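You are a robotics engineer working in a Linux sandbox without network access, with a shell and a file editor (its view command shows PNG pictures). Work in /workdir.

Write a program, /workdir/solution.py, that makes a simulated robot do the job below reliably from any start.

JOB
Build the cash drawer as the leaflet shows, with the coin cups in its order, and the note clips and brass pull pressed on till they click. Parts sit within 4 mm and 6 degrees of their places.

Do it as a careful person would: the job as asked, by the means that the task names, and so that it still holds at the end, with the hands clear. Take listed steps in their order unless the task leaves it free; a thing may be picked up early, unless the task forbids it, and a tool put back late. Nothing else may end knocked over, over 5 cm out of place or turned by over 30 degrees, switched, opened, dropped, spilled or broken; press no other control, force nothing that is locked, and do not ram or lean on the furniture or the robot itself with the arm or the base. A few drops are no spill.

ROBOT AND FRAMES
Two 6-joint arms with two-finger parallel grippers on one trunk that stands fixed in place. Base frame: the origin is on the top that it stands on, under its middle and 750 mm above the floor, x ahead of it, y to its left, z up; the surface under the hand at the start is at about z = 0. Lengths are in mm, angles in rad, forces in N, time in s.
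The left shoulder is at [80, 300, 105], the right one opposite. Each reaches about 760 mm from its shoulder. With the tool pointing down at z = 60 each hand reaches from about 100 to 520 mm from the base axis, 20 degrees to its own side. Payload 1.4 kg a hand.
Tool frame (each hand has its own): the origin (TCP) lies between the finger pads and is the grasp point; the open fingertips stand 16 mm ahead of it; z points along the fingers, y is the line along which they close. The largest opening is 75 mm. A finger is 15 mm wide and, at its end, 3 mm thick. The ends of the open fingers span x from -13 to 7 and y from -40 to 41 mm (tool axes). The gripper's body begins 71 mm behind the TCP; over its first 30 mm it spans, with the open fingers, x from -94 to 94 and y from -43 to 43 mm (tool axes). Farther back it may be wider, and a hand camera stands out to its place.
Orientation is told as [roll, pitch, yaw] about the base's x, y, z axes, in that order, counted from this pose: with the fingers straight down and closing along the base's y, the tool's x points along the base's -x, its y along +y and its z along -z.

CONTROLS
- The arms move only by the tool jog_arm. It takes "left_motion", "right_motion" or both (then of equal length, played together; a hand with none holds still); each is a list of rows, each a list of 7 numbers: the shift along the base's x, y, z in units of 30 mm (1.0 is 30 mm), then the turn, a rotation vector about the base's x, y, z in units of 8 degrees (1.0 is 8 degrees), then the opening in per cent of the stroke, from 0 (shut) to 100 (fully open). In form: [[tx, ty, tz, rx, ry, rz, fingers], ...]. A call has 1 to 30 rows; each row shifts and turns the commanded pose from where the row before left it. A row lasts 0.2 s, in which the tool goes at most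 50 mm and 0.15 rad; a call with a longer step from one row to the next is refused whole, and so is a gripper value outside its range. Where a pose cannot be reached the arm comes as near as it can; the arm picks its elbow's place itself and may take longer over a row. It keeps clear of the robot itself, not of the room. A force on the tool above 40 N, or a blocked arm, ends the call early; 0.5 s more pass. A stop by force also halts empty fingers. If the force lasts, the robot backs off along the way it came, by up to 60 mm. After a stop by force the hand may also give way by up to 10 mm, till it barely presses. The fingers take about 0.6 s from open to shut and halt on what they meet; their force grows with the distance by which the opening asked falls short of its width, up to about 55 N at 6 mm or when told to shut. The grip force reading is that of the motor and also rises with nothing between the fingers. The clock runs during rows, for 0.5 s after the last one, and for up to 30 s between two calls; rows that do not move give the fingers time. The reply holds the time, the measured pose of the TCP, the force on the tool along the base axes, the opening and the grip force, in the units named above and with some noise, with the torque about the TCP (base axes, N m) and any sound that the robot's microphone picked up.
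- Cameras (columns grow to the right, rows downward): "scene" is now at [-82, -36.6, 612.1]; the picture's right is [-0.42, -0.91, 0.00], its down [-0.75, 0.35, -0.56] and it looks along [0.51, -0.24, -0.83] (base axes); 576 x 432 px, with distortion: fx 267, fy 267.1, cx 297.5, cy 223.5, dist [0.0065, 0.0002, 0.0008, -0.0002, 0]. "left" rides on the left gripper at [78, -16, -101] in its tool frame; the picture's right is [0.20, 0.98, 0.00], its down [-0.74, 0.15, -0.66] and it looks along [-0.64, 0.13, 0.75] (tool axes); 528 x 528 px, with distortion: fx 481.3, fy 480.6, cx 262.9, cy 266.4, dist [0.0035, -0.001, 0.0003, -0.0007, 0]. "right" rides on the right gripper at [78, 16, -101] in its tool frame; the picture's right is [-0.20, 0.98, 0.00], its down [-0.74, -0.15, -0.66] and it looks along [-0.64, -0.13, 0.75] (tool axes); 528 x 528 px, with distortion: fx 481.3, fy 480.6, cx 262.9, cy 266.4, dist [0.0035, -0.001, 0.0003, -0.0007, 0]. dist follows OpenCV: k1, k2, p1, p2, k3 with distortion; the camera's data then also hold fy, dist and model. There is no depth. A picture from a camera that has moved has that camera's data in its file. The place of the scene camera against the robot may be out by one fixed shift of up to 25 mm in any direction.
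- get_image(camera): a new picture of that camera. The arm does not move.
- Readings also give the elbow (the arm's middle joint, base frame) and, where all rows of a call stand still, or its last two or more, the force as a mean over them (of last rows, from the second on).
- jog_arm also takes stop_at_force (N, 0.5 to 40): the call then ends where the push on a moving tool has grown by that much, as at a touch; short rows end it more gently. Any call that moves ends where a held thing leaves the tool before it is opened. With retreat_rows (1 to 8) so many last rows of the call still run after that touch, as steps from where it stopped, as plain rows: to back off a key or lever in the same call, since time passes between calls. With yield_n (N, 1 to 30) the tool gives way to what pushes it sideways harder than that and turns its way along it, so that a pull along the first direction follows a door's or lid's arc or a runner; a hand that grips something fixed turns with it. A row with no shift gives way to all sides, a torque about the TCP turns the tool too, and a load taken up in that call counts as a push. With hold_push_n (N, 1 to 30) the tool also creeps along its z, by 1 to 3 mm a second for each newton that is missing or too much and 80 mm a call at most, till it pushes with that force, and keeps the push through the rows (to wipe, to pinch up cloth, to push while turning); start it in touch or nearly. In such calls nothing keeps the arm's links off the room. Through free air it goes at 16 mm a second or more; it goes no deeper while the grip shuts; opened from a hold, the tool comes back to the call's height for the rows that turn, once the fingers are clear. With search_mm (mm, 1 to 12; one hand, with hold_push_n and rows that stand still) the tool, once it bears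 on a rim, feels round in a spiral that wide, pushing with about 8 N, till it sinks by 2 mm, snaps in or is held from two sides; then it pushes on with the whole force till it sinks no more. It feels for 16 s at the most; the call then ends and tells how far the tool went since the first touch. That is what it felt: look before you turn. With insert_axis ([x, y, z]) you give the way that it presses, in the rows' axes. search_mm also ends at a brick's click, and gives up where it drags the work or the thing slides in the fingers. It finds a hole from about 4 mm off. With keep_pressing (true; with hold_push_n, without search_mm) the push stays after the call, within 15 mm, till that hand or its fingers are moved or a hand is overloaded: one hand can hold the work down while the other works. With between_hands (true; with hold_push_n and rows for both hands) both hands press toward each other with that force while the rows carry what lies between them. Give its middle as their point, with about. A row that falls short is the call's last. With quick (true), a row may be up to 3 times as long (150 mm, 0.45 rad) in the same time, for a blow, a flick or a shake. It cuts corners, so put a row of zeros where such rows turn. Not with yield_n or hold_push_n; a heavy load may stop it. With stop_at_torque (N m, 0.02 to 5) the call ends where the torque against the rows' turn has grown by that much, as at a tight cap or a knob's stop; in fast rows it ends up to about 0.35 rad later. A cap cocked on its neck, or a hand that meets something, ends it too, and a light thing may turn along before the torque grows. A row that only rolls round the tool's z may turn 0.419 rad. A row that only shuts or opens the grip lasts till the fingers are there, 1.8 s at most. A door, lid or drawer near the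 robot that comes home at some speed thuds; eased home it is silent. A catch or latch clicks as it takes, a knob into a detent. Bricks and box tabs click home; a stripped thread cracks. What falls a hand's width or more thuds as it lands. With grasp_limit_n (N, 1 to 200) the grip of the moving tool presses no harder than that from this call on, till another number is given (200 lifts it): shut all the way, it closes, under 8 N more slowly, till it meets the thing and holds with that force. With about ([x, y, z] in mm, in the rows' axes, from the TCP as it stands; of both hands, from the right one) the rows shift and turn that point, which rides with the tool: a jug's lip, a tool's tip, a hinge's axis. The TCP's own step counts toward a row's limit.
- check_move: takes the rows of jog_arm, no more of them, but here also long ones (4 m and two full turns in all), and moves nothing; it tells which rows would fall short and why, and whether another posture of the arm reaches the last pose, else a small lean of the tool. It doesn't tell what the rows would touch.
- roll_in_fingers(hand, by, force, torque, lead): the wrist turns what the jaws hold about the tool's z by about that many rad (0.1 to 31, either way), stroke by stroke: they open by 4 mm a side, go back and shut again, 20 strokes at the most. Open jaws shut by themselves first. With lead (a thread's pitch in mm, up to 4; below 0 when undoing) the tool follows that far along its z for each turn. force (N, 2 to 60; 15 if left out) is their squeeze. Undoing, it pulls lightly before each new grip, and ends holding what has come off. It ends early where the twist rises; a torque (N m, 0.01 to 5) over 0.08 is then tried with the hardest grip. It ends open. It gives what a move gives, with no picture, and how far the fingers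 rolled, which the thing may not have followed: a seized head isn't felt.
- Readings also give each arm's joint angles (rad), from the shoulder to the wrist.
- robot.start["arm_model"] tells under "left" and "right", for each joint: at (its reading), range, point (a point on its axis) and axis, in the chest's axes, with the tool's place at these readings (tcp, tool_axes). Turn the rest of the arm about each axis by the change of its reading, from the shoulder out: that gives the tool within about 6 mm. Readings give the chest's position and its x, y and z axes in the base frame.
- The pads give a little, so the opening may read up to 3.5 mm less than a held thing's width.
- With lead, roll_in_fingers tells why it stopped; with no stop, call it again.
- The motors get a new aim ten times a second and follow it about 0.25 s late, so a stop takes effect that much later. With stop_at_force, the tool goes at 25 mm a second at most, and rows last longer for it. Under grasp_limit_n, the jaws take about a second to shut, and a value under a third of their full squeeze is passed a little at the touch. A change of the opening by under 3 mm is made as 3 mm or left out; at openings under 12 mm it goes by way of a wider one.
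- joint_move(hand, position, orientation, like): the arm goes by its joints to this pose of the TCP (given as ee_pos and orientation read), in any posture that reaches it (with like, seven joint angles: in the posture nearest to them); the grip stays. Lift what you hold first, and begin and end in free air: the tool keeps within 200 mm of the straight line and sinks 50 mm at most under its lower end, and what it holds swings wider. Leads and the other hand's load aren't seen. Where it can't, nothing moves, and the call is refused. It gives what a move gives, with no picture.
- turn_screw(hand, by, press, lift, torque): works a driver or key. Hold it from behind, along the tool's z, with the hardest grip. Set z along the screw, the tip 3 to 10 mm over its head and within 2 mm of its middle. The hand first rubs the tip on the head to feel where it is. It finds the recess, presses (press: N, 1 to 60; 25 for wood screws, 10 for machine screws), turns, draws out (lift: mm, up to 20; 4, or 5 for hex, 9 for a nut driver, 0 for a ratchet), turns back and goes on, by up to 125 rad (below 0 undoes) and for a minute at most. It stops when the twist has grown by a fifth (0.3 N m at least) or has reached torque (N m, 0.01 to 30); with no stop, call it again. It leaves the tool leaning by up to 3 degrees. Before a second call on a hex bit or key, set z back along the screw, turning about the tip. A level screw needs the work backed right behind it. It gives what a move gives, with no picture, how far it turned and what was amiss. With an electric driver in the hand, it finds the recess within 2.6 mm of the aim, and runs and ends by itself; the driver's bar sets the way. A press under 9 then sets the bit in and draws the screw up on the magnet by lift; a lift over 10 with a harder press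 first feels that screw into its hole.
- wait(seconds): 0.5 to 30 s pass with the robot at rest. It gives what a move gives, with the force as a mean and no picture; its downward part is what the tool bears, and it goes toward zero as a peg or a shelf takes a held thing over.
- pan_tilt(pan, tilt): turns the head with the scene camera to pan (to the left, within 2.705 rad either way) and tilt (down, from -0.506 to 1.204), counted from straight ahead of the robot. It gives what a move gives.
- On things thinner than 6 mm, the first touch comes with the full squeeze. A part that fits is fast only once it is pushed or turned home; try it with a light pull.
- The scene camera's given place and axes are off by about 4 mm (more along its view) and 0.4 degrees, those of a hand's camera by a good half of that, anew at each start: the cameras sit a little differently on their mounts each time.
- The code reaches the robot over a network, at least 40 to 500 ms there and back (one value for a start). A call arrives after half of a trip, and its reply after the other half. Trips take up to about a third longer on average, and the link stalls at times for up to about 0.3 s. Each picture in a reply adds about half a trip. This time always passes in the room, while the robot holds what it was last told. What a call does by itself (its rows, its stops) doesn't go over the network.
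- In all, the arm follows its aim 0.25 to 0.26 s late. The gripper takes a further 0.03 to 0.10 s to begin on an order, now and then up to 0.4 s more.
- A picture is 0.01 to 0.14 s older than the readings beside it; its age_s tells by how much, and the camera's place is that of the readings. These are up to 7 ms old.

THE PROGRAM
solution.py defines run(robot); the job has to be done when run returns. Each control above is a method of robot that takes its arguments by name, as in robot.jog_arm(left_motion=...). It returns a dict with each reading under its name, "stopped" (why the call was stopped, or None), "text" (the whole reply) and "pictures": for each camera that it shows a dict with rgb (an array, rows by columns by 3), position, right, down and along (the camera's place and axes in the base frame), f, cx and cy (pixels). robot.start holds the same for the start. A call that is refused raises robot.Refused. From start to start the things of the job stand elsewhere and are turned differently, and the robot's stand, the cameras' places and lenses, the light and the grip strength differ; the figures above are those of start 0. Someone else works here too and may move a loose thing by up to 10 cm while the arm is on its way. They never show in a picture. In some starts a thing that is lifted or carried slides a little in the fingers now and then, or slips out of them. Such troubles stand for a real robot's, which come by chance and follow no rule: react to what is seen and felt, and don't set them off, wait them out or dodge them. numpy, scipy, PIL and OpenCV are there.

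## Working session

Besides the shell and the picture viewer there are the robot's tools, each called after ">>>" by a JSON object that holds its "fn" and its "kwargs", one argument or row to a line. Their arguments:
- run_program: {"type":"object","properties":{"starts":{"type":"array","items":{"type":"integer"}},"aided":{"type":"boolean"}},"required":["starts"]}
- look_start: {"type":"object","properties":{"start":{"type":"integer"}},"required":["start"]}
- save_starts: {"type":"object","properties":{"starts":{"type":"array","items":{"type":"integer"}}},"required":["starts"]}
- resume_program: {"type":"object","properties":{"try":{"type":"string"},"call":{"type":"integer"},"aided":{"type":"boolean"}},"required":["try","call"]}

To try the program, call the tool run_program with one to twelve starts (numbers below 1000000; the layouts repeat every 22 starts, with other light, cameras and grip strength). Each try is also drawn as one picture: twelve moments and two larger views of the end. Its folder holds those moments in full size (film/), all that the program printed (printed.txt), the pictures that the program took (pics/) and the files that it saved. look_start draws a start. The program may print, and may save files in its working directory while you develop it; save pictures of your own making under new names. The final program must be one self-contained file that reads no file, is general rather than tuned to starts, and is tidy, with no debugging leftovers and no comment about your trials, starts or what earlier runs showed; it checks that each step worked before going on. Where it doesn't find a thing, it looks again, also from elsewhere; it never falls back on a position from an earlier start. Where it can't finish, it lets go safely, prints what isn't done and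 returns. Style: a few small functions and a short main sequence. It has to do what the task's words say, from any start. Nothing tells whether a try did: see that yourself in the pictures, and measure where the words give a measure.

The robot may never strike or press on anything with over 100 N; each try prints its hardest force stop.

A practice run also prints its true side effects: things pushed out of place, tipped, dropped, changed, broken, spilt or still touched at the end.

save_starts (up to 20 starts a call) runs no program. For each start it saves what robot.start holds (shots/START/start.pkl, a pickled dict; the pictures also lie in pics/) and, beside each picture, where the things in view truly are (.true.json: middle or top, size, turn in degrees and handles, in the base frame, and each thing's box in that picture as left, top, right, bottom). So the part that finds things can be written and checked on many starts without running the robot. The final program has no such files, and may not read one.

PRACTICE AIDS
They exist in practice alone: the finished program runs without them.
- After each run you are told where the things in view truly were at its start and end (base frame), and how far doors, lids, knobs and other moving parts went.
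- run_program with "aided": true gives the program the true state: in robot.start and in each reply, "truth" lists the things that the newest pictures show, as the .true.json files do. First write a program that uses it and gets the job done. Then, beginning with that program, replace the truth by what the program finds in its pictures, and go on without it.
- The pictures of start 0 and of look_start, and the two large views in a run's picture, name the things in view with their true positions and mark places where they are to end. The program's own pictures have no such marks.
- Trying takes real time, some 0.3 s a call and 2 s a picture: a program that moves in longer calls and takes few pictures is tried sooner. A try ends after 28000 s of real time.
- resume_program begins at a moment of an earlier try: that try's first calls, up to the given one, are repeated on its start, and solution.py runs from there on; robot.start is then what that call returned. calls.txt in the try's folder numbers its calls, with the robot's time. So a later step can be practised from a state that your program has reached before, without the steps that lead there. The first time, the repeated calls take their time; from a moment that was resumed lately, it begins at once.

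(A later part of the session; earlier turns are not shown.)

```bash
cd /workdir && cat src/d_vision.py src/e_world.py
```

```text
# ---------------------------------------------------------------- pictures

DIRECTIONS = 12
LOG_COLOUR = np.array([[0.33, 0.33, 0.33], [1, 0, -1], [0.7, -1.4, 0.7]], np.float32)


class Outline(SimpleNamespace):
    """Pieces of visible edges: points and runs in the camera's frame, pixels, normals, weights."""


class View:
    """An undistorted picture. `scene` lists what is in it, as (node, shape) pairs."""

    def __init__(self, picture, camera, scene):
        self.camera, self.scene, self.maps = camera, scene, {}
        self.focal = np.array([picture['f'], picture.get('fy', picture['f'])])
        self.centre = np.array([picture['cx'], picture['cy']])
        self.size = np.array(picture['rgb'].shape[1::-1])
        K = np.c_[np.r_[np.diag(self.focal), [[0, 0]]], np.r_[self.centre, 1]]
        grid = cv2.initUndistortRectifyMap(K, np.array(picture.get('dist', np.zeros(5))), None, K, self.size, cv2.CV_32FC1)
        self.rgb = cv2.remap(picture['rgb'], *grid, cv2.INTER_CUBIC, borderMode=cv2.BORDER_REPLICATE)
        self.colour = np.log(self.rgb.astype(np.float32) + 20) @ LOG_COLOUR.T
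        self.open = np.ones(self.size[::-1], np.uint8)

    def pixels(self, points):
        return points[..., :2] / np.maximum(points[..., 2:], 5) * self.focal + self.centre

    def project(self, points):
        return self.pixels(apply(inv(self.camera.pose), points))

    def rays(self, pixels):
        return np.c_[(pixels - self.centre) / self.focal, np.ones(len(pixels))]

    def on_level(self, pixels, z):
        """Where the rays of pixels meet a height."""
        T = self.camera.pose
        rays = self.rays(pixels) @ T[:3, :3].T
        return T[:3, 3] + rays * (z - T[2, 3]) / np.minimum(rays[:, 2:], -1e-3)

    def lookup(self, image, pixels):
        """Values of an image at pixels, zero outside it."""
        u, v = np.moveaxis(np.rint(pixels).astype(int), -1, 0)
        inside = (u >= 0) & (v >= 0) & (u < self.size[0]) & (v < self.size[1])
        return image[v * inside, u * inside] * inside

    def paint(self, image, shape, T, value):
        for corners in shape.solids:
            points = apply(inv(self.camera.pose) @ T, corners)
            ahead, behind = points[points[:, 2] > 20][:, None], points[points[:, 2] <= 20]
            cuts = ahead + (behind - ahead) * (ahead[..., 2:] - 20) / (ahead[..., 2:] - behind[:, 2:])
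            if len(ahead):
                pixels = self.pixels(np.r_[ahead[:, 0], cuts.reshape(-1, 3)])
                cv2.fillConvexPoly(image, cv2.convexHull(np.rint(pixels).astype(np.int32)), value)
        return image

    def cast(self, placed, pixels):
        """Depth, normal and index of the nearest of (shape, pose) pairs under each pixel."""
        rays = self.rays(pixels)
        depth, normal, index = np.full(len(rays), 1e5), np.zeros((len(rays), 3)), np.full(len(rays), -1)
        for k, (shape, T) in enumerate(placed):
            for corners, planes in zip(shape.solids, shape.planes):
                points = apply(T, corners)
                if points[:, 2].max() < 5:
                    continue
                drawn = self.pixels(points)
                near = np.nonzero(((pixels >= drawn.min(0)) & (pixels <= drawn.max(0))).all(1) | (points[:, 2].min() < 5))[0]
                if not len(near):
                    continue
                normals = planes[:, :3] @ T[:3, :3].T
                slope = rays[near] @ normals.T + 1e-12
                meet = (normals @ T[:3, 3] - planes[:, 3]) / slope
                entries = np.where(slope < 0, meet, -1e9)
                entry = entries.max(1)
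                hit = (entry > 0) & (entry < np.where(slope < 0, 1e9, meet).min(1)) & (entry < depth[near])
                depth[near[hit]], normal[near[hit]], index[near[hit]] = entry[hit], normals[entries.argmax(1)[hit]], k
        return depth, normal, index

    def outline(self, bodies, piece=10, beyond=0):
        """The edges of bodies that should show; `beyond` widens the picture and sees through the robot."""
        to_camera = inv(self.camera.pose)
        scene = [(body, body.shape) for body in bodies]
        scene += [(node, shape) for node, shape in self.scene
                  if node not in bodies and (node.known if isinstance(node, Body) else not beyond)]
        placed = [(shape, to_camera @ node.pose) for node, shape in scene]
        columns = []
        for k, (shape, T) in enumerate(placed[:len(bodies)]):
            points, runs, edge = shape.edge_pieces(piece * np.median(norm(apply(T, shape.corners))) / self.focal[0])
            columns.append((points, apply(T, points), runs @ T[:3, :3].T, edge, np.full(len(edge), k), edge >= shape.solid_edges))
        local, points, runs, edge, body, drawn = (np.concatenate(column) for column in zip(*columns))
        pixels = self.pixels(points)
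        along = self.pixels(points + runs) - pixels
        keep = (points[:, 2] > 20) & (norm(along) > 0.8)
        keep &= ((pixels > 2 - beyond) & (pixels < self.size - 3 + beyond)).all(1) if beyond else self.lookup(self.open, pixels) > 0
        keep = np.nonzero(keep)[0]
        across = along[keep, ::-1] * [1, -1] / norm(along[keep])[:, None]
        probes = (pixels[keep] + np.array([0, -0.7, 0.7, -3, 3])[:, None, None] * across).reshape(-1, 2)
        depth, normal, index = self.cast(placed, probes)
        hits, normal = (self.rays(probes) * depth[:, None]).reshape(5, -1, 3), normal.reshape(5, -1, 3)
        index = index.reshape(5, -1)

        def differ(a, b):
            bent = ((normal[a] * normal[b]).sum(1) < 0.85) | (np.abs(((hits[a] - hits[b]) * normal[a]).sum(1)) > 1.2)
            return (index[a] != index[b]) | (index[a] >= 0) & bent
        shows = (hits[0, :, 2] > points[keep, 2] - 0.5) & (differ(1, 2) | drawn[keep]) & (index[1:3] == body[keep]).any(0)
        shows = np.nonzero(shows)[0]
        shows = shows[np.unique(np.c_[pixels[keep] / 2, np.abs(across[:, 0]) * 3][shows].round(), axis=0, return_index=True)[1]]
        weight = np.minimum(1, norm(along[keep]) * 2 / piece) * np.where(differ(1, 3) | differ(2, 4), 0.3, 1)
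        keep = keep[shows]
        return Outline(local=local[keep], points=points[keep], runs=runs[keep], pixels=pixels[keep], along=along[keep],
                       across=across[shows], weight=weight[shows], edge=edge[keep], body=body[keep])

    def edges_near(self, outline, reach):
        """Offsets and strengths of the four clearest picture edges across each piece."""
        steps = np.arange(-reach - 1.5, reach + 1.51, 0.5)
        grid = (outline.pixels[:, None, None] + steps[:, None, None] * outline.across[:, None, None]
                + np.linspace(-0.8, 0.8, 5)[:, None] * outline.along[:, None, None]).astype(np.float32)
        flat = grid.reshape(len(grid), -1, 2)
        colour = cv2.remap(self.colour, flat, None, cv2.INTER_LINEAR).reshape(*grid.shape[:3], 3).mean(2)
        usable = cv2.remap(self.open, flat, None, cv2.INTER_NEAREST).reshape(grid.shape[:3]).min(2)
        change = norm(colour[:, 4:] - colour[:, :-4]) * usable[:, 2:-2]
        a, b, c = change[:, :-2], change[:, 1:-1], change[:, 2:]
        strength = np.where((b > a) & (b >= c) & (a > 0) & (c > 0), b, 0)
        offset = steps[3:-3] + 0.25 * (a - c) / np.minimum(a - 2 * b + c, -1e-9) * (strength > 0)
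        best = np.argsort(-strength, axis=1)[:, :4]
        return np.take_along_axis(offset, best, 1), np.take_along_axis(strength, best, 1)

    def edge_maps(self, blur):
        """Edge strength by direction, spread over `blur` pixels and near zero on average."""
        if None not in self.maps:
            smooth = cv2.GaussianBlur(self.colour, (0, 0), 0.8)
            dx, dy = cv2.Sobel(smooth, -1, 1, 0, ksize=1), cv2.Sobel(smooth, -1, 0, 1, ksize=1)
            y, x = np.mgrid[-5:6, -5:6]
            maps = []
            for angle in np.arange(DIRECTIONS) * np.pi / DIRECTIONS:
                c, s = float(np.cos(angle)), float(np.sin(angle))
                kernel = np.exp(-((x * c + y * s) / 0.6) ** 2 / 2 - ((y * c - x * s) / 3) ** 2 / 2)
                maps.append(cv2.transform(cv2.filter2D(dx * c + dy * s, -1, kernel / kernel.sum()) ** 2, np.ones((1, 3))))
            maps = np.array(maps)
            self.maps[None] = maps / (maps + 0.005) * (maps / (maps.max(0) + 1e-9)) ** 3 * self.open
        if blur not in self.maps:
            usable, window, maps = self.open.astype(np.float32), (20 + 6 * blur,) * 2, []
            for strength in self.maps[None]:
                strength = cv2.GaussianBlur(cv2.dilate(strength, np.ones((blur // 2 * 2 + 1,) * 2)), (0, 0), blur * 0.6)
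                maps.append((strength - 0.7 * cv2.blur(strength * usable, window) / (cv2.blur(usable, window) + 1e-3)) * usable)
            self.maps[blur] = np.pad(maps, ((0, 0), (1, 1), (1, 1)))
        return self.maps[blur]

    def edge_score(self, outline, moves, blur):
        """How well an outline lies on picture edges after each of some moves in the camera's frame."""
        maps, count, scores = self.edge_maps(blur), len(outline.points), []
        ends = np.r_[outline.points, outline.points + outline.runs]
        ends = np.c_[ends, np.ones(2 * count)].T.astype(np.float32)
        lens = np.c_[np.r_[np.diag(self.focal), [[0, 0]]], np.r_[self.centre, 1], np.zeros(3)]
        for first in range(0, len(moves), 400):
            u, v, depth = ((lens @ moves[first:first + 400]).astype(np.float32) @ ends).swapaxes(0, 1)
            u, v = u / np.maximum(depth, 5), v / np.maximum(depth, 5)
            angle = np.arctan2(u[:, count:] - u[:, :count], v[:, :count] - v[:, count:])
            rows = np.clip(v[:, :count] + 1.5, 0, self.size[1] + 1).astype(int)
            columns = np.clip(u[:, :count] + 1.5, 0, self.size[0] + 1).astype(int)
            scores.append(maps[np.rint(angle * (DIRECTIONS / np.pi)).astype(int) % DIRECTIONS, rows, columns] @ outline.weight)
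        return np.concatenate(scores)

    def relative(self, body):
        """A body's pose in the camera's frame, and how its twist there depends on the filter's state."""
        T = inv(self.camera.pose) @ body.pose
        return T, adjoint(T) @ body.jacobian() - self.camera.jacobian()

    def slopes(self, outline):
        """Pixels across each piece for each part of a twist in the camera's frame."""
        scaled = outline.across * self.focal / outline.points[:, 2:]
        slope = np.c_[scaled, -(scaled * outline.points[:, :2]).sum(1) / outline.points[:, 2]]
        return np.c_[slope, np.cross(outline.points, slope)]


def anneal(score, size, blurs, first=3000, keep=40, children=25):
    """Maximises score(samples of a unit normal, blur), from coarse to fine."""
    random = np.random.default_rng(0)
    samples, step = np.r_[np.zeros((1, size)), random.normal(size=(first, size))], 0.35
    for blur in blurs:
        best = samples[np.argsort(-score(samples, blur))[:keep]]
        jumps = random.normal(size=(keep, children, size)) * random.uniform(0.2, 1.3, (keep, children, 1)) * step
        samples, step = np.r_[best, (best[:, None] + jumps).reshape(-1, size)], step * 0.72
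    return samples[score(samples, blurs[-1]).argmax()]


def coarse_state(view, bodies):
    """The filter state that best lays the bodies, taken as one, on the picture's edges."""
    kalman = view.camera.kalman
    outline = view.outline(bodies, piece=14, beyond=40)
    if len(outline.points) < 6:
        return kalman.x
    T, J = view.relative(bodies[np.bincount(outline.body, outline.weight).argmax()])
    cov, slopes = J @ kalman.cov @ J.T, view.slopes(outline)
    doubt = np.sqrt(np.percentile(((slopes @ cov) * slopes).sum(1), 75))
    if doubt < 2:
        return kalman.x
    pivot = pose(*outline.points.mean(0))
    J = adjoint(inv(pivot)) @ J
    root = np.linalg.cholesky(J @ kalman.cov @ J.T + np.eye(6) * 1e-10)

    def score(samples, blur):
        moves = pivot @ from_twist(samples @ root.T) @ inv(pivot)
        return view.edge_score(outline, moves, blur) - 0.25 * (samples ** 2).sum(1)
    best = anneal(score, 6, [blur for blur in (10, 10, 6, 6, 4, 4, 2, 2, 1, 1) if blur < doubt], int(min(4000, doubt * 200)))
    return kalman.x + kalman.cov @ J.T @ np.linalg.solve(root.T, best)


def fit(view, bodies, least=0.4, roughness=0.2):
    """Corrects the filter by the edges of bodies. Returns each body's share of edges found and edges due.

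    The correction is kept only if the share of all is at least `least`.
    """
    kalman = view.camera.kalman
    prior, support = kalman.x, {body: (0, 0) for body in bodies}
    kalman.x = coarse_state(view, bodies)
    for reach, gate in (6, 2.5), (4, 1.4), (3, 0.8):
        outline = view.outline(bodies)
        if outline.weight.sum() < 3:
            kalman.x = prior
            return support
        offsets, strengths = view.edges_near(outline, reach)
        strengths = strengths ** 2 / (strengths ** 2 + 0.06 ** 2) * np.sqrt(strengths / (strengths.max(1, keepdims=True) + 1e-9))
        shown, member = np.unique(outline.body, return_inverse=True)
        J = np.vstack([view.relative(bodies[k])[1] for k in shown])
        H = (np.eye(len(shown))[member][:, :, None] * view.slopes(outline)[:, None]).reshape(len(member), -1)
        _, edge, count = np.unique(outline.edge * 100 + member, return_inverse=True, return_counts=True)
        variance = gate ** 2 + np.minimum(count[edge], 8) * (roughness * view.focal[0] / outline.points[:, 2]) ** 2
        cov, start, step = J @ kalman.cov @ J.T, J @ (kalman.x - prior), np.zeros(len(J))
        for width in np.linspace(1.5, 1, 6) * gate:
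            odds = strengths * np.exp(-0.5 * ((offsets - (H @ step)[:, None]) / width) ** 2)
            found = odds.sum(1) / (odds.sum(1) + 0.15)
            weighted = H.T * found * outline.weight / variance
            gain = np.linalg.inv(np.eye(len(J)) + weighted @ H @ cov)
            pull = gain @ weighted @ ((odds * offsets).sum(1) / (odds.sum(1) + 1e-9) + H @ start)
            step = cov @ pull - start
        kalman.x = prior + kalman.cov @ J.T @ pull
    for k, body in enumerate(bodies):
        weight = outline.weight * (outline.body == k)
        support[body] = (weight @ found / max(weight.sum(), 1e-9), weight.sum())
    if overall(support)[0] < least:
        kalman.x = prior
    else:
        link = kalman.cov @ J.T
        shrink = link @ gain @ weighted @ H @ link.T
        kalman.cov = kalman.cov - (shrink + shrink.T) / 2
    return support


def overall(support):
    """The share of edges found and the edges due, over all bodies of a fit."""
    shares, weights = np.transpose(list(support.values()))
    return shares @ weights / max(weights.sum(), 1e-9), weights.sum()


# ---------------------------------------------------------------- the workplace

CUP_COLOURS = 'red', 'green', 'blue', 'yellow', 'black', 'white'
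CUP_ROW = 113.5, 70.5, 21.5, -21.5, -70.5, -113.5
PARKED = np.array([-1.75, 0.0, 1.55, 1.1, 1.57])


class Body(Node):
    """A thing on the table. `known`: it has a place; `sure`: that place can guide a camera."""

    def __init__(self, kalman, name, kind, colour, goal):
        super().__init__(kalman)
        self.name, self.kind, self.shape, self.colour, self.goal = name, kind, kind.shape, colour, goal
        self.known = self.sure = self.clicked = self.fitted = False
        self.failed = []

    @property
    def middle(self):
        return apply(self.pose, [self.shape.middle])[0]

    def lay(self, T, sigma, parent=None):
        """Puts the body at a pose in the world, with doubts along the world's axes."""
        upright = inv(T) @ pose(*apply(T, [self.shape.middle])[0])
        self.known, self.sure = True, False
        return self.put(inv(parent.pose) @ T if parent else T, spread(sigma, upright), parent)


class World:
    """The robot, the things and what is known of them."""

    def __init__(self, robot):
        self.robot, self.kalman, self.random = robot, Filter(), np.random.default_rng(0)
        self.arms = left, right = [Arm(robot, side, self.kalman) for side in ('left', 'right')]
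        left.other, right.other = right, left
        mast = Node(self.kalman).put(np.eye(4), spread([12, 12, 12, 0, 0, 0]))
        self.head = Node(self.kalman).put(np.eye(4), spread([3, 3, 5, 0.3, 0.3, 0.3]), mast)
        self.bodies, self.planned, self.overview, self.table_colour = [], [], None, None
        self.jig, self.case, self.leaflet = self.add('jig', JIG), self.add('case', CASE), self.add('leaflet', LEAFLET)
        self.rack, self.holder = self.add('rack', RACK), self.add('clip holder', HOLDER)
        self.boards = [self.add('back board', BACK, goal=pose(93, 0, 34)), self.add('cross rail', RAIL, goal=pose(-42.5, 0, 25)),
                       *(self.add('divider', DIVIDER, goal=pose(-6.5, y, 31)) for y in (46, -46)),
                       self.add('oak front', FRONT, goal=pose(-112.7, 0, 41))]
        self.cups = [self.add(f'{name} cup', CUP, name, pose(-74.5, y, 8)) for name, y in zip(CUP_COLOURS, CUP_ROW)]
        self.clips = [self.add('note clip', CLIP, 'black', pose(93, y, 60)) for y in (0, 92, -92)]
        self.pull = self.add('brass pull', PULL, 'brass', pose(-112.7, 0, 71))
        self.parts = self.boards + self.cups + self.clips + [self.pull]

    def add(self, name, kind, colour='wood', goal=None):
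        self.bodies.append(Body(self.kalman, name, kind, colour, goal))
        return self.bodies[-1]

    def things(self, *but):
        """All that stands in the room besides the arms, as (node, shape) pairs."""
        around = [(self.jig, BENCHES)] * self.jig.known + self.planned
        return [(body, body.shape) for body in self.bodies if body.known and body not in but] + around + [(ORIGIN, STAND)]

    # ---- seeing

    def snap(self, arm=None):
        """A picture from a hand or from the head, with the robot masked out."""
        name = arm.side if arm else 'scene'
        picture = self.robot.get_image(camera=name)['pictures'][name]
        if arm:
            robot = [(arm, finger_shape(round(arm.width), 1.5))] + arm.other.solids()
        else:
            self.head.base = picture_pose(picture)
            robot = self.arms[0].solids() + self.arms[1].solids()
        robot.append((ORIGIN, STAND))
        view = View(picture, arm.camera if arm else self.head, [(body, body.shape) for body in self.bodies] + robot)
        for node, shape in robot:
            view.paint(view.open, shape, node.pose, 0)
        view.open = cv2.erode(view.open, np.ones((7, 7)), borderValue=0)
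        for holder in self.arms:
            if holder.load:
                load = view.paint(np.zeros_like(view.open), holder.load.shape, holder.load.pose, 1)
                view.open[4:-4, 4:-4] |= cv2.dilate(load, np.ones((15, 15)))[4:-4, 4:-4]
        return view

    def orient(self, view, *but):
        """Corrects the camera by the things whose places are sure; true if the picture bore that out."""
        marks = [body for body in self.bodies if body.sure and body not in but and not isinstance(body.parent, Arm)]
        share, weight = overall(fit(view, marks))
        return weight > 20 and share >= 0.4

    # ---- keeping clear

    def room(self, arm, q, opening=None, but=()):
        """The least gap between the room and the arm with its load, for each set of joint angles."""
        groups = [finger_shape(round(min(75, arm.width if opening is None else opening))).skin(7), HAND.skin(16)]
        if arm.load and arm.load not in but:
            groups.append(apply(arm.load.local, arm.load.shape.skin(9)))
        points = apply(arm.forward(q), np.vstack(groups))
        shoulder, elbow, *_ = joints = arm.links(q).swapaxes(0, 1)
        upper = (elbow - shoulder)[:, None]
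        along = np.clip(((points - shoulder[:, None]) * upper).sum(-1) / (upper ** 2).sum(-1), -0.4, 1)
        gaps = np.minimum(points[..., 2], norm(points - shoulder[:, None] - along[..., None] * upper) - 52).min(1)
        bones = np.concatenate([np.linspace(a, b, 6, axis=1) for a, b in zip(joints[1:], joints[2:])], axis=1)
        for node, shape in self.things(arm.load, *but) + ([] if arm.other in but else arm.other.solids()):
            T = inv(node.pose)
            near = norm(points.mean(1) - apply(node.pose, [shape.middle])) < shape.radius + 330
            gaps[near] = np.minimum(gaps[near], shape.gap(apply(T, points[near])).min(1))
            gaps = np.minimum(gaps, shape.gap(apply(T, bones), 75.0).min(1) - 45)
        return gaps

    def is_clear(self, arm, way):
        """Whether a way keeps its distance from everything, as far as its ends allow."""
        counts = np.ceil(norm(np.diff(way, axis=0)) / 0.06).astype(int)
        path = np.vstack([way[:1]] + [np.linspace(a, b, n + 1)[1:] for a, b, n in zip(way, way[1:], counts)])
        gone = np.r_[0, np.cumsum(norm(np.diff(path, axis=0)))]
        ends = self.room(arm, path[[0, -1]])
        due = np.minimum(ends - 2, ends * 0.6 - 1)[:, None] + np.maximum(0, np.array([gone, gone[-1] - gone]) - 0.5) * 25
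        due = np.minimum(18, due.min(0))
        return all((self.room(arm, path[k::3]) >= due[k::3]).all() for k in range(min(3, len(path))))

    def ways(self, arm, goal):
        """Ways to joint angles that pass over all loose things, from the straightest to ever wider ones."""
        ends = np.array([arm.q, goal])
        tools = arm.forward(ends)
        lowest = apply(tools, np.r_[[[0, 0, 16]], apply(arm.load.local, arm.load.shape.corners) if arm.load else np.zeros((0, 3))])
        least = tools[:, 2, 3] + np.maximum(0, 76 - lowest[..., 2].min(1)) * (norm(tools[0, :2, 3] - tools[1, :2, 3]) > 25)
        raised = np.tile(tools, (6, 1, 1, 1))
        raised[..., 2, 3] = np.maximum(least, least.max() + np.array([[-1000], [0], [25], [55], [90], [130]]))
        raised = arm.solve(raised, ends, lever=30)[0]
        for up, over in raised:
            yield np.array([arm.q, up, over, goal])
        for k in range(150):
            up, over = raised[self.random.integers(len(raised))]
            via = (up + over) / 2 + self.random.normal(size=6) * [0.5, 0.7, 0.7, 0.7, 0.3, 0.8] * (0.3 + k / 100)
            yield np.array([arm.q, up, np.clip(via, *(arm.limits + [0.05, -0.05]).T), over, goal])

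    def travel(self, arm, goal, alone=True):
        """Moves an arm to joint angles without touching anything, after the other arm has made way."""
        if alone and not arm.other.load:
            self.park(arm.other)
        for way in self.ways(arm, goal):
            if self.is_clear(arm, way):
                return arm.follow(way[1:], 36 if arm.load else 44, free=True)
        raise Trouble(f'no free way for the {arm.side} arm')

    def is_parked(self, arm):
        return norm(arm.q[:3] - PARKED[:3]) < 0.2

    def park(self, *arms):
        for arm in arms or self.arms:
            if not self.is_parked(arm):
                self.travel(arm, np.r_[PARKED, arm.q[5]], alone=False)

    def look_from_above(self, pan=0.0):
        """Takes the arms out of the way and a picture with the head."""
        self.park()
        self.robot.pan_tilt(pan=pan, tilt=0.95)
        self.overview = self.snap()
        if self.jig.sure:
            self.orient(self.overview)
        return self.overview

    def viewpoints(self, arm, point, distance, but, room):
        """Joint angles from which a hand's camera sees a point, and what it costs to go there."""
        sight = np.array([78 - 0.48 * distance, 0, 0.88 * distance - 101])
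        tools = np.array([pose(*point, yaw=yaw) @ pose(roll=roll, pitch=pitch) @ TOOL_DOWN @ pose(*-sight)
                          for yaw in range(0, 360, 20) for pitch in (-30, -15, 0, 15) for roll in (-20, 0, 20)])
        q, miss = arm.solve(tools)
        q, tools = q[miss < 6], tools[miss < 6]
        if not len(q):
            return q, np.zeros(0)
        lines = np.linspace(apply(tools, [arm.mount[:3, 3]])[:, 0], point, 20, axis=1)[:, :-1]
        seen = np.min([shape.gap(apply(inv(node.pose), lines)).min(1) for node, shape in self.things(*but)], 0)
        good = (self.room(arm, q, 75, but=[arm.other]) > room) & (tools[:, 2, 3] > 92)
        return q[good], (norm((q - arm.q) * [1, 1, 1, 1, 1, 0.5]) + np.maximum(0, 15 - seen) / 6)[good]

    def look(self, arms, point, distance=210, but=(), avoid=(), room=18):
        """Takes a picture of a point with the hand that comes to it best, away from viewpoints to avoid."""
        options = []
        for arm in arms:
            for factor in 1, 1.25, 1.6:
                q, cost = self.viewpoints(arm, point, distance * factor, but, room)
                eyes = apply(arm.forward(q), [arm.mount[:3, 3]])[:, 0]
                cost += sum(np.maximum(0, 6 - norm(eyes - eye) / 25) for eye in avoid) + 4 * (factor - 1)
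                options += [(c, arm, angles) for c, angles in zip(cost + self.is_parked(arm), q)]
        if not options:
            raise Trouble('no hand can see the place')
        _, arm, q = min(options, key=lambda option: option[0])
        self.travel(arm, q)
        if arm.grip < 100:
            arm.open(75)
        return self.snap(arm)
```

```bash
cd /workdir && cat src/f_finding.py
```

```text
# ---------------------------------------------------------------- finding things

# Brightness, red against blue and purple against green, beside the table's: mean and scatter.
COLOURS = {'table': ([-0.1, 0, 0], [0.3, 0.05, 0.03]), 'wood': ([-0.45, 0.22, -0.02], [0.45, 0.16, 0.06]),
           'white': ([-0.17, -0.2, 0.01], [0.25, 0.06, 0.04]), 'black': ([-1.1, -0.21, 0.04], [0.42, 0.1, 0.04]),
           'red': ([-0.95, 0.65, 0.5], [0.35, 0.2, 0.17]), 'yellow': ([-0.65, 0.88, -0.46], [0.3, 0.2, 0.09]),
           'green': ([-0.9, -0.3, -0.53], [0.35, 0.14, 0.18]), 'blue': ([-0.85, -0.9, 0.07], [0.35, 0.27, 0.07]),
           'brass': ([-0.4, 0.62, -0.27], [0.4, 0.25, 0.07]), 'pale': ([0.15, -0.11, 0], [0.2, 0.04, 0.03])}
ALIKE = {'white': ['black', 'pale'], 'black': ['white'], 'yellow': ['brass'], 'brass': ['yellow', 'red'], 'wood': ['pale']}


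def on_table(world, points, margin=0):
    """Whether points are over this job's part of the table."""
    x, y, _ = np.moveaxis(apply(inv(world.jig.pose), points), -1, 0)
    back = np.select([y > 400 - margin, y > 60 - margin, y > margin - 120], [70, 155, 230], 175)
    return (x > margin - 400) & (x < back - margin) & (np.abs(y) < 560 - margin)


def colour_shares(world, view):
    """For each colour, how likely each pixel is to be of it."""
    if 'shares' not in view.maps:
        bare = view.open.copy()
        for node, shape in world.things():
            view.paint(bare, shape, node.pose, 0)
        pixels = np.argwhere(bare[::4, ::4])[:, ::-1] * 4
        u, v = pixels[on_table(world, view.on_level(pixels, 0), 15)].T
        if len(u) > 600:
            world.table_colour = np.median(view.colour[v, u], 0)
        colour = cv2.GaussianBlur(view.colour, (0, 0), 0.7) - world.table_colour
        odds = np.array([(1 + (((colour - mean) / scatter) ** 2).sum(-1) / 4) ** -4 / np.prod(scatter)
                         for mean, scatter in np.array(list(COLOURS.values()), np.float32)])
        view.maps['shares'] = dict(zip(COLOURS, odds / odds.sum(0)))
    return view.maps['shares']


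def likeness(world, view, part):
    """For each pixel, from -1 to 1, how much it looks like the part and not like something known."""
    shares, others = colour_shares(world, view), np.zeros_like(view.open)
    for node, shape in world.things(part):
        if part.colour in ('wood', 'white') or node in world.parts and node.colour != 'wood':
            view.paint(others, shape, node.pose, 1)
    like = 2 * shares[part.colour] + sum(shares[name] for name in ALIKE.get(part.colour, ())) - 1
    return np.where(cv2.dilate(others, np.ones((5, 5))), like * (like < 0) / 4, like) * view.open


def blobs(world, view, part, point, scatter):
    """The middles of patches of the part's colour and size, on or over the table; the clearest and nearest to a point first."""
    size = np.median(np.ptp(part.kind.lumps[0], axis=0)) * view.focal[0] / norm(point - view.camera.pose[:3, 3])
    like = np.maximum(likeness(world, view, part), 0)
    patch = cv2.GaussianBlur(like, (0, 0), size / 3) - cv2.GaussianBlur(like, (0, 0), size)
    pixels = np.argwhere((patch > 0.04) & (patch == cv2.dilate(patch, np.ones((int(size) + 3,) * 2))))[:, ::-1]
    pixels = pixels[on_table(world, view.on_level(pixels, 10)) | on_table(world, view.on_level(pixels, 60), 15)]
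    away = norm(view.on_level(pixels, point[2]) - point)
    return pixels[np.argsort(-patch[pixels[:, 1], pixels[:, 0]] / (1 + (away / scatter) ** 2))]


def overlap(view, like, part, T, reach):
    """The best score of the part's silhouette, in square mm, and the pose that has it, within a reach in mm of a pose."""
    middle = apply(T, [part.shape.middle])
    scale = view.focal[0] / norm(middle[0] - view.camera.pose[:3, 3])
    inside = view.paint(np.zeros_like(view.open), part.kind.painted, T, 1)
    u, v, width, height = cv2.boundingRect(inside)
    if not width:
        return 0, T
    slide, rim, step = int(reach * scale), int(4 * scale) + 2, 1 + (scale > 1.2)
    inside = np.pad(inside[v:v + height, u:u + width], rim)
    around = cv2.dilate(inside, np.ones((2 * rim + 1,) * 2)) - inside
    window = cv2.getRectSubPix(np.pad(like, 1), np.add(inside.shape[::-1], 2 * slide), (u + width / 2 + 0.5, v + height / 2 + 0.5))
    window, inside, around = (image[::step, ::step].astype(np.float32) for image in (window, inside, around))
    scores = cv2.matchTemplate(window, inside, cv2.TM_CCORR) - cv2.matchTemplate(np.maximum(window, 0), around, cv2.TM_CCORR) / 2
    _, best, _, corner = cv2.minMaxLoc(scores)
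    moved = view.on_level(view.project(middle) + np.multiply(corner, step) - slide, middle[0, 2])
    return best * (step / scale) ** 2, pose(*(moved - middle)[0]) @ T


def guesses(view, like, part, rest, pixels):
    """Scores and poses, the best first, in which the part would cover patches of its colour."""
    found, reach = [], part.shape.radius / 3
    for pixel, yaw, lump in itertools.product(pixels, np.arange(0, 360, max(5, 480 / part.shape.radius)), part.kind.lumps):
        anchor = apply(pose(yaw=yaw) @ rest, [(lump.min(0) + lump.max(0)) / 2])
        T = pose(*(view.on_level(pixel[None], anchor[0, 2]) - anchor)[0], yaw=yaw) @ rest
        score, T = overlap(view, like, part, T, reach)
        found.append(overlap(view, like, part, T, reach) if reach > 25 else (score, T))
    return sorted((guess for guess in found if guess[0] > 40), key=lambda guess: -guess[0])


def apart(part, T, other):
    return norm(apply(T - other, part.shape.corners)).mean()


def distinct(part, poses, least, count):
    """The first few poses that are at least so far apart."""
    kept = []
    for T in poses:
        if len(kept) < count and all(apart(part, T, other) > least for other in kept):
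            kept.append(T)
    return kept


def try_pose(view, body, T, doubt, riders=()):
    """What would come of laying a body at a pose and fitting it, with what rides on it, to a picture."""
    kalman = body.kalman
    saved = kalman.x.copy(), kalman.cov.copy(), body.base, body.parent, body.known
    body.lay(T, doubt)
    share, weight = overall(fit(view, [body, *riders], 0))
    trial = SimpleNamespace(start=T, doubt=doubt, pose=body.pose, share=share, weight=weight, score=(share - 0.35) * weight)
    kalman.x, kalman.cov, body.base, body.parent, body.known = saved
    return trial


def colour_found(world, view, part, T):
    """How likely each pixel is to be of the part's colour, where it should show if it has a pose."""
    inside = view.paint(np.zeros_like(view.open), part.kind.painted, T, 1)
    pixels = np.argwhere((inside * view.open)[::2, ::2])[:, ::-1] * 2
    placed = [(part.kind.painted, T)] + [(shape, node.pose) for node, shape in world.things(part)]
    u, v = pixels[view.cast([(shape, inv(view.camera.pose) @ T) for shape, T in placed], pixels)[2] == 0].T
    return colour_shares(world, view)[part.colour][v, u]


def looks_right(world, view, part, T):
    """Whether the part has its colour where it should show. Wood is too like the table to tell."""
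    found = colour_found(world, view, part, T)
    return part.colour == 'wood' or found.sum() > 0.3 * len(found)


def lay_flat(world, part):
    """If the part is all but at rest on the table, takes it to be so."""
    for rest in part.kind.rests:
        T = part.pose @ inv(rest)
        if abs(T[2, 3]) < 6 and T[2, 2] > 0.996:
            for k, sigma in (2, 0.3), (3, 0.004), (4, 0.004):
                T = part.pose @ inv(rest)
                world.kalman.observe((adjoint(rest) @ part.jacobian())[k], [-T[2, 3], -T[2, 1], T[2, 0]][k - 2], sigma)
            return True
    return False


def weigh_poses(world, view, part, point, earlier):
    """Trials of the ways in which a part might lie near a point, the best first."""
    like, pixels = likeness(world, view, part), blobs(world, view, part, point, 80)[:2]
    found = [guesses(view, like, part, rest, pixels) for rest in part.kind.rests + part.kind.propped]
    least = 0.5 * max([score for options in found for score, _ in options], default=0)
    poses = list(earlier)
    for options in found:
        poses += distinct(part, [T for score, T in options if score > least], 9, 4)
    tilt = min(6, 400 / part.shape.radius)
    trials = [try_pose(view, part, T, [4, 4, 6, tilt, tilt, 6]) for T in poses]
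    best = distinct(part, [trial.pose for trial in sorted(trials, key=lambda trial: -trial.score)], 9, 3)
    trials += [try_pose(view, part, T @ turn, [3, 3, 3, tilt, tilt, 3]) for T in best for turn in (pose(), pose(yaw=180))]
    for trial in trials:
        trial.score += overlap(view, like, part, trial.pose, 0)[0] / 0.9 / part.shape.radius
        trial.score += 6 * (trial.pose[2, 2] > 0.98) - 3 * max(0, -4 - apply(trial.pose, part.shape.corners)[:, 2].min())
    return sorted(trials, key=lambda trial: -trial.score)


def sees(world, view, part):
    """Corrects the camera, then the part's pose; true if the part is where it was thought to be."""
    world.orient(view, part)
    for slack in 1, 2, 0:
        share, weight = fit(view, [part], 0.5)[part]
        if share >= 0.5 and weight > 8:
            return True
        part.doubt(spread(slack * np.array([3, 3, 2, 1, 1, 2]), pose(*part.shape.middle)))
    return False


def look_at(world, part, point, eyes):
    """A picture of the part's surroundings from a new side."""
    view = world.look(world.arms, point, 190 + part.shape.radius * 0.8, [part], eyes)
    eyes.append(view.camera.pose[:3, 3])
    return view


def confirm(world, part):
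    """Whether the part still lies where it is thought to, and the same way round."""
    eyes = []
    for _ in range(2):
        before, view = part.middle, look_at(world, part, part.middle, eyes)
        if sees(world, view, part) and looks_right(world, view, part, part.pose) and norm(part.middle - before) < 15:
            same, turned = (try_pose(view, part, part.pose @ pose(yaw=yaw), [2, 2, 1, 1, 1, 1]) for yaw in (0, 180))
            return turned.score < same.score * 1.1
    return False


def examine(world, part, point, earlier):
    """Looks near a point from several sides, till one way for the part to lie there clearly leads."""
    eyes, votes, misses = [], [], 0
    while len(votes) < 5 and misses < 2:
        view = look_at(world, part, point, eyes)
        world.orient(view, part)
        trials = likely_poses(world, view, part, point, earlier)
        if not trials:
            misses += 1
            continue
        best = trials[0]
        rival = max([trial.score for trial in trials if apart(part, trial.pose, best.pose) > 10], default=0)
        votes.append((best.pose, min(best.score - rival + 3, 25)))
        lead = sum(margin if apart(part, T, best.pose) < 12 else -margin / 2 for T, margin in votes)
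        if lead > (20 if part.kind is CUP else 26) - 5 * max(0, len(votes) - 2):
            part.lay(best.start, best.doubt)
            fit(view, [part], 0)
            lay_flat(world, part)
            return True
        point, earlier = apply(best.pose, [part.shape.middle])[0], distinct(part, [trial.pose for trial in trials], 10, 3)
    return False


def likely_poses(world, view, part, point, earlier=()):
    """As weigh_poses, but nothing unless the best of them is convincing."""
    share, weight = (0.66, 50) if part.colour == 'wood' else (0.52, 12)
    trials = [trial for trial in weigh_poses(world, view, part, point, earlier) if trial.share > share and trial.weight > weight]
    return trials if trials and looks_right(world, view, part, trials[0].pose) else []


def leads(world, part, last):
    """Points at which a part might be: where it was last, what the head sees, then what the hands see all over the table."""
    centre = np.array([220, 0, 15])
    for T in last:
        centre = np.minimum(apply(T, [part.shape.middle])[0], [np.inf, np.inf, 45])
        yield centre
    view = world.look_from_above()
    yield from view.on_level(blobs(world, view, part, centre, 300)[:3], 15)
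    grid = np.array([[x, y, 15] for x in (330, 170, 450, 30) for y in range(-640, 561, 160)])
    grid = grid[on_table(world, grid)]
    for point in grid[np.argsort(norm(grid - centre))]:
        try:
            view = world.look(world.arms, point, 300)
        except Trouble:
            continue
        world.orient(view)
        for trial in likely_poses(world, view, part, point)[:1]:
            yield apply(trial.pose, [part.shape.middle])[0]


def find(world, part):
    """Searches the table for a part."""
    last = [part.pose] * part.known
    part.known = False
    for point in leads(world, part, last):
        with suppress(Trouble):
            if examine(world, part, point, last):
                part.failed *= any(apart(part, T, part.pose) < 10 for T in last)
                return
    raise Trouble('it is nowhere to be seen')


def locate(world, part):
    """Makes sure of a part's place. After a failed grasp it is not enough that it seems to be where it was."""
    part.sure = False
    if not part.known or part.failed or not confirm(world, part):
        find(world, part)
    part.sure = True


def has_moved(world, view, part):
    """Whether the place of a part is in view but lacks its colour."""
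    found = colour_found(world, view, part, part.pose)
    return part.colour != 'wood' and len(found) > 12 and found.mean() < 0.15


def spot_fixed(world, body, anchors, doubt, riders=()):
    """Finds a big fixed thing with the head, trying from each of some poses."""
    for pan in 0, -0.45, 0.45:
        view = world.look_from_above(pan)
        best = max((try_pose(view, body, T, doubt, riders) for T in anchors), key=lambda trial: trial.score)
        if best.share > 0.5 and best.weight > 40:
            body.lay(best.pose, doubt)
            return fit(view, [body, *riders], 0)
    raise Trouble(f'the {body.name} is not to be seen')


def find_station(world):
    """Finds the jig with the case, and beside it the rack, the holder and the leaflet."""
    world.case.put(pose(), spread([0.3, 0.3, 0.01, 0, 0, 0.05]), world.jig)
    world.rack.put(pose(21, -345), spread([3, 3, 0.01, 0, 0, 0.5]), world.jig)
    world.holder.put(pose(127, 315), spread([3, 3, 0.01, 0, 0, 0.5]), world.jig)
    for part, seat in zip(world.boards, (pose(28, 0, 32), pose(-14, 0, 23), *(pose(x, 0, 29, yaw=-90) for x in (-52, -90)), pose(80, 0, 41))):
        part.put(seat, spread([2, 2, 0.3, 1, 1, 0.5]), world.rack)
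    for part, seat in zip(world.clips + [world.pull], (pose(0, 0, 50), pose(0, 50, 50), pose(0, -50, 50), pose(-50, -107, 30))):
        part.put(seat, spread([1, 1, 1.5, 1, 1, 2]), world.holder)
    riders = [world.case, world.rack, world.holder, *world.boards]
    support = spot_fixed(world, world.jig, [pose(330, y) for y in range(-320, 161, 60)], [40, 40, 0.01, 0, 0, 3], riders)
    for body in [world.jig, *riders, *world.clips, world.pull]:
        body.known, body.sure = True, body in (world.jig, *riders[:3]) or support.get(body, [0])[0] > 0.6
    spot_fixed(world, world.leaflet, [world.jig.pose @ pose(185, y) for y in range(-340, -130, 40)], [15, 20, 0.01, 0, 0, 5])


def read_leaflet(world):
    """Puts the cups in the order of the leaflet's view from above, and gives each its place."""
    eyes, colours = [], [cup.colour for cup in world.cups]
    for _ in range(5):
        view = look_at(world, world.leaflet, apply(world.leaflet.pose @ LEAFLET_FACE, [[-20, -99, 45]])[0], eyes)
        world.leaflet.doubt(spread([3, 3, 1, 1, 1, 1]))
        if not sees(world, view, world.leaflet):
            continue
        shares, readings = colour_shares(world, view), []
        for dy, dz in itertools.product(range(-6, 7, 2), repeat=2):
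            patches = [box(0, 0, -3, 3, -4, 4) + [0, -99 + 0.288 * y + dy, 27 + dz] for y in CUP_ROW]
            pixels = view.project(apply(world.leaflet.pose @ LEAFLET_FACE, patches))
            match = np.array([view.lookup(shares[colour] * view.open, pixels).mean(1) for colour in colours]).T
            order = linear_sum_assignment(-match)[1]
            readings.append((np.sqrt(match[range(6), order]).mean(), list(order)))
        clearness, order = max(readings)
        if clearness > 0.7:
            world.cups = [world.cups[k] for k in order]
            for cup, y in zip(world.cups, CUP_ROW):
                cup.goal = pose(-74.5, y, 8)
            return
    raise Trouble('the leaflet cannot be read')
```

```bash
cd /workdir && cat src/g_planning.py src/i_main.py
```

```text
# ---------------------------------------------------------------- planning

PLAY_ROOM = 12
RELAY_COST, PASSING_COST = 5, 6
SKEWS = [pose(z=10) @ pose(roll=roll, yaw=yaw) @ pose(z=-10) for roll in (0, 9, -9) for yaw in (0, 12, -12)]


def tool_costs(world, part, T, options, lift=28, margin=0.03):
    """What each of some grasps costs each arm with the part at a pose; infinite if out of reach or blocked."""
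    tools, widths = T @ np.array([grasp.pose for grasp in options]), np.array([grasp.width for grasp in options])
    slant, costs = np.degrees(np.arccos(np.clip(-tools[:, 2, 2], -1, 1))), np.full((2, len(options)), np.inf)
    for row, arm in zip(costs, world.arms):
        k = np.nonzero((slant < 62) & (norm(tools[:, :3, 3] - arm.points[1]) < 700))[0]
        if not len(k):
            continue
        q, miss = arm.solve(tools[k], margin=margin)
        others, misses = arm.solve(np.array([pose(z=lift) @ tools[k], tools[k] @ pose(z=-28)]), q, margin=margin)
        miss, gaps = np.maximum(miss, misses.max(0)), np.full(len(k), 6.0)
        for width, angles in itertools.product(set(widths[k]), (q, *others)):
            left = np.nonzero((miss < 8) & (widths[k] == width) & (gaps > 0.5))[0]
            if len(left):
                gaps[left] = np.minimum(gaps[left], world.room(arm, angles[left], width + PLAY_ROOM, [part, arm.other]))
        stretch = np.maximum(0, 1.15 - others[0, :, 2]) / 0.22
        row[k] = np.where((gaps > 0.5) & (miss < 8), miss + (6 - gaps) * 0.8 + stretch ** 2, np.inf)
    return costs + (slant / 25) ** 2 / 2 + [grasp.cost / 2 for grasp in options]


def picking_costs(world, part):
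    """The costs of taking the part from where it lies, and for each grasp the skew with which to come at it."""
    options = part.kind.grasps
    costs = [tool_costs(world, part, part.pose, options)]
    if costs[0].min() > 3 and part not in world.boards:
        costs += [2.5 + tool_costs(world, part, part.pose, [skewed(grasp, skew) for grasp in options]) for skew in SKEWS[1:]]
    costs = np.array(costs)
    for arm, failed in part.failed:
        costs[:, world.arms.index(arm)] += [4 / (1 + np.abs(grasp.pose - failed.pose)[:3, :3].sum()) for grasp in options]
    return costs.min(0), costs.argmin(0)


def skewed(grasp, skew):
    return SimpleNamespace(**{**vars(grasp), 'pose': grasp.pose @ skew})


def fitting_costs(world, part, goal):
    costs = tool_costs(world, part, world.case.pose @ goal, part.kind.grasps, part.kind.entry + 12, 0.04)
    return np.where([grasp.seats for grasp in part.kind.grasps], costs, np.inf)


def hand_gap(grasp, others):
    """The least gap between a hand in one grasp and a hand in each of some others."""
    fingers, gaps = finger_shape(round(grasp.width + PLAY_ROOM)), []
    for other in others:
        points = np.r_[finger_shape(round(other.width + PLAY_ROOM)).skin(7), HAND.skin(24)]
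        points = apply(inv(grasp.pose) @ other.pose, points)
        gaps.append(min(fingers.gap(points).min(), HAND.gap(points).min()))
    return np.array(gaps)


@lru_cache(maxsize=None)
def change_costs(kind):
    """What it costs to get from each grasp of each arm to each other: nothing to keep it, more to pass the part over."""
    seating = np.array([grasp.seats for grasp in kind.grasps])
    passing = np.full((len(seating),) * 2, np.inf)
    for k in np.nonzero(~seating)[0]:
        gaps = hand_gap(kind.grasps[k], list(itertools.compress(kind.grasps, seating)))
        passing[k, seating] = np.where(gaps > 6, PASSING_COST + (30 - gaps) / 6, np.inf)
    keeping = np.where(np.eye(len(seating)), 0, np.inf)
    return np.block([[keeping, passing], [passing, keeping]])


def meeting(world, giver, grasp):
    """Joint angles at which an arm holds out its load so that the other gets it in a grasp; None if there are none."""
    taker, given, count = giver.other, inv(giver.load.local), 1500
    down = Rotation.align_vectors([[0, 0, -1]], [given[:3, 2] + grasp.pose[:3, 2] + 0.01])[0].as_rotvec()
    places = world.random.uniform([220, -90, 170, 0, 0, -np.pi], [440, 90, 280, 0, 0, np.pi], (count, 6))
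    leans = world.random.normal(size=(count, 6)) * [0, 0, 0, 0.25, 0.25, 0]
    poses = from_twist(places) @ from_twist(leans) @ from_twist(np.r_[0, 0, 0, down]) @ pose(*-grasp.pose[:3, 3])
    costs, angles = 0, {}
    for arm, tool in (giver, given), (taker, grasp.pose):
        angles[arm], miss = arm.solve(np.array([poses @ tool, poses @ tool @ pose(z=-60)]), margin=0.12)
        costs += np.where(miss.max(0) < 2, norm((angles[arm][0] - arm.usual) * [0.5, 1, 1, 0.7, 1.5, 0.3]), np.inf)
    for k in np.argsort(costs)[:20]:
        if costs[k] < np.inf and all(world.room(arm, angles[arm][:, k], but=[arm.other]).min() > 25 for arm in angles):
            return angles[giver][0, k]


def free_places(world, part, count):
    """Poses on the table that is seen to be bare, the roomier ones first."""
    view, cell = world.overview, 5
    grid = np.stack(np.mgrid[0:520:cell, -700:700:cell, 5:6], -1)[:, :, 0].astype(float)
    shares = colour_shares(world, view)
    bare = view.lookup((shares['table'] + shares['wood'] + shares['pale']) * view.open, view.project(grid)) > 0.5
    for node, shape in world.things(part) + [(world.case, DRAWER)]:
        bare &= shape.gap(apply(inv(node.pose), grid)) > 3
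    room = cv2.distanceTransform(np.pad(bare & on_table(world, grid), 1).astype(np.uint8), cv2.DIST_L2, 3) * cell
    spots = grid[bare][world.random.integers(bare.sum(), size=3000)] * [1, 1, 0]
    rests = np.array(part.kind.rests)[world.random.integers(-2, len(part.kind.rests), size=len(spots)).clip(0)]
    places = from_twist(np.c_[spots, np.zeros((len(spots), 2)), world.random.uniform(-np.pi, np.pi, len(spots))]) @ rests
    rows, columns, _ = np.moveaxis(((apply(places, part.shape.skin(18)) - grid[0, 0]) / cell + 1.5).astype(int), -1, 0)
    gaps = room[rows.clip(0, len(room) - 1), columns.clip(0, room.shape[1] - 1)].min(1)
    order = np.argsort(world.random.uniform(0, 25, len(gaps)) - np.minimum(gaps, 45))
    return places[order[gaps[order] > 14]][:count]


def next_leg(world, part, aside=False):
    """The first leg of the cheapest way home, by spots on the table where needed or if the part is to be put `aside`.

    `takers` lists the other hand's grasps, the best first, if the part is to be passed over on this leg.
    """
    start, skews = picking_costs(world, part)
    end, change = fitting_costs(world, part, part.goal), change_costs(part.kind)
    least, places, costs = start.min() + end.min(), [None], [end.ravel()]
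    if least == np.inf:
        raise Trouble('no grasp gets at it' if start.min() == np.inf else 'its place is out of reach')
    start, held = start.reshape(-1, 1) + change, [np.full(end.size, np.inf)]
    totals = np.array([np.inf if aside else (start + costs[0]).min()])
    spots = free_places(world, part, 240) if totals[0] > least + RELAY_COST + 2 else []
    for first in range(0, len(spots), 20):
        for place in spots[first:first + 20]:
            places.append(place)
            costs.append(tool_costs(world, part, place, part.kind.grasps).ravel())
            held.append((costs[-1][:, None] + change).min(0))
        legs = np.array([(row + costs).min(1) for row in held]) + RELAY_COST
        onward = np.r_[0, legs[1:, 0]]
        for _ in range(3):
            onward = np.minimum(onward, (legs + onward).min(1))
        totals = np.r_[totals[0], ((start.min(0) + costs).min(1) + onward)[1:]]
        if totals.min() < least + RELAY_COST + 3 + first / 12:
            break
    if totals.min() == np.inf:
        raise Trouble('no grasp takes it to its place')
    ways = (start + costs[totals.argmin()]).reshape(end.shape * 2)
    side, k, last, _ = np.unravel_index(ways.argmin(), ways.shape)
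    takers = [part.kind.grasps[n] for n in np.argsort(ways[side, k, last]) if last != side and ways[side, k, last, n] < np.inf]
    return SimpleNamespace(arm=world.arms[side], grasp=part.kind.grasps[k], skew=SKEWS[skews[side, k]], takers=takers,
                           place=places[totals.argmin()])


def share_out_holes(world):
    """Gives each free hole to the clip that suits it, and puts the clips in order: the middle hole has least room."""
    clips = [clip for clip in world.clips if not clip.fitted]
    holes, costs = [clip.goal for clip in clips], []
    for clip in clips:
        held = (picking_costs(world, clip)[0].reshape(-1, 1) + change_costs(CLIP)).min(0)
        for hole in holes:
            end, there = fitting_costs(world, clip, hole).ravel(), apart(clip, clip.pose, world.case.pose @ hole) < 8
            costs.append(-99 if there else min((held + end).min(), held.min() + end.min() + RELAY_COST + 3, 99))
    for clip, k in zip(clips, linear_sum_assignment(np.reshape(costs, (len(clips), -1)))[1]):
        clip.goal = holes[k]
    world.clips.sort(key=lambda clip: abs(clip.goal[1, 3] - 1))


def loose_parts(world, *but):
    return [part for part in world.parts if part.known and part.parent is None and not part.fitted and part not in but]


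def in_the_way(world, part):
    """Loose parts that stand where the part is to go, or that it would hem in there."""
    found, goal = [], world.case.pose @ part.goal
    for other in loose_parts(world, part):
        gap = part.shape.gap(apply(inv(goal) @ other.pose, other.shape.skin(9)), 60.0).min()
        if gap < 8:
            found.append(other)
        elif gap < 60 and part in world.boards:
            now = picking_costs(world, other)[0].min()
            world.planned = [(SimpleNamespace(pose=goal), part.shape)]
            found += [other] * int(picking_costs(world, other)[0].min() > now + 3)
            world.planned = []
    return found


def hemming_in(world, part):
    """If no grasp gets at the part, the loose parts around it that can be moved, the nearest first."""
    gaps = {other: part.shape.gap(apply(inv(part.pose) @ other.pose, other.shape.skin(9)), 80.0).min() for other in loose_parts(world, part)}
    near = sorted((other for other in gaps if gaps[other] < 80), key=gaps.get)
    if not near or picking_costs(world, part)[0].min() < 9:
        return []
    return [other for other in near if picking_costs(world, other)[0].min() < 9]


# ---------------------------------------------------------------- the job

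def calibrate(world, arm):
    """Learns an arm's errors from pictures of the fixed things, taken from several sides."""
    marks = [(world.case, [x, y, 30]) for x in (70, -70) for y in (130, -130)]
    marks += [(world.rack, [0, 60, 30]), (world.rack, [-30, -60, 30]), (world.holder, [-30, -50, 30])]
    marks = sorted(marks, key=lambda mark: norm(apply(mark[0].pose, [mark[1]])[0] - arm.points[0] - [220, 0, 0]))[:3]
    eyes, good, bad = [], 0, 0
    for body, point in marks * 5:
        view = world.look([arm], apply(body.pose, [point])[0], 260 if good else 310, world.bodies, eyes, 18 if good > 1 else 29)
        eyes.append(arm.camera.pose[:3, 3])
        good, bad = (good + 1, 0) if world.orient(view) else (good, bad + 1)
        if good == 5:
            return
        if bad == 2:
            arm.forget()
            good = bad = 0
    raise Trouble(f'the {arm.side} arm could not be calibrated')


def get_ready(world):
    """Finds the station, calibrates the arms and finds every part."""
    for arm in world.arms:
        arm.line(pose(-60, 0, 110) @ arm.pose, 30, free=True)
    find_station(world)
    for arm in world.arms[::-1]:
        calibrate(world, arm)
    for part in world.boards + world.cups + [world.pull] + world.clips[::-1]:
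        with suppress(Trouble):
            locate(world, part)


def keep_track(world):
    """Looks over the table, and finds again whatever someone has moved."""
    view = world.look_from_above()
    for part in [part for part in world.parts if part.known and has_moved(world, view, part)]:
        part.fitted = False
        locate(world, part)


def carry(world, part, aside=False):
    """Takes a part one leg further: into the drawer, or to a spot on the table."""
    leg = next_leg(world, part, aside)
    pick(world, part, leg)
    if leg.takers:
        pass_over(world, leg.arm, leg.takers)
    if leg.place is None:
        fit_in(world, part.parent)
    else:
        set_down(world, part.parent, leg.place)


def advance(world, part):
    """Does the next thing that the part needs."""
    if not part.sure:
        locate(world, part)
    elif not is_seated(world, part) or part.kind.clicks and not part.clicked:
        keep_track(world)
        others = in_the_way(world, part) or hemming_in(world, part)
        carry(world, others[0] if others else part, aside=bool(others))
    else:
        part.put(part.goal, spread([1, 1.5, 0.2, 0.2, 0.2, 1.5] if part.kind is CUP else [0.4, 0.6, 0.2, 0.1, 0.1, 0.1]), world.case)
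        part.fitted = True


def install(world, parts):
    """Fits parts one after the other, and starts over with one whenever something goes wrong."""
    for _ in range(20 + 5 * len(parts)):
        if all(part.fitted for part in parts):
            return
        if parts is world.clips and all(clip.sure for clip in parts):
            share_out_holes(world)
        part = next(part for part in parts if not part.fitted)
        try:
            advance(world, part)
        except Exception as trouble:
            print(f'{part.name}: {trouble}')
            recover(world, part)
    raise Trouble(f'the {part.name} cannot be fitted')


def run(robot):
    world = World(robot)
    try:
        get_ready(world)
        install(world, world.boards)
        read_leaflet(world)
        for parts in world.cups, world.clips, [world.pull]:
            install(world, parts)
    except Trouble as trouble:
        print('Stopped:', trouble)
    with suppress(Trouble):
        world.park()
    missing = [part.name for part in world.parts if not part.fitted]
    print('Not fitted: ' + ', '.join(missing) if missing else 'The cash drawer is built.')
```

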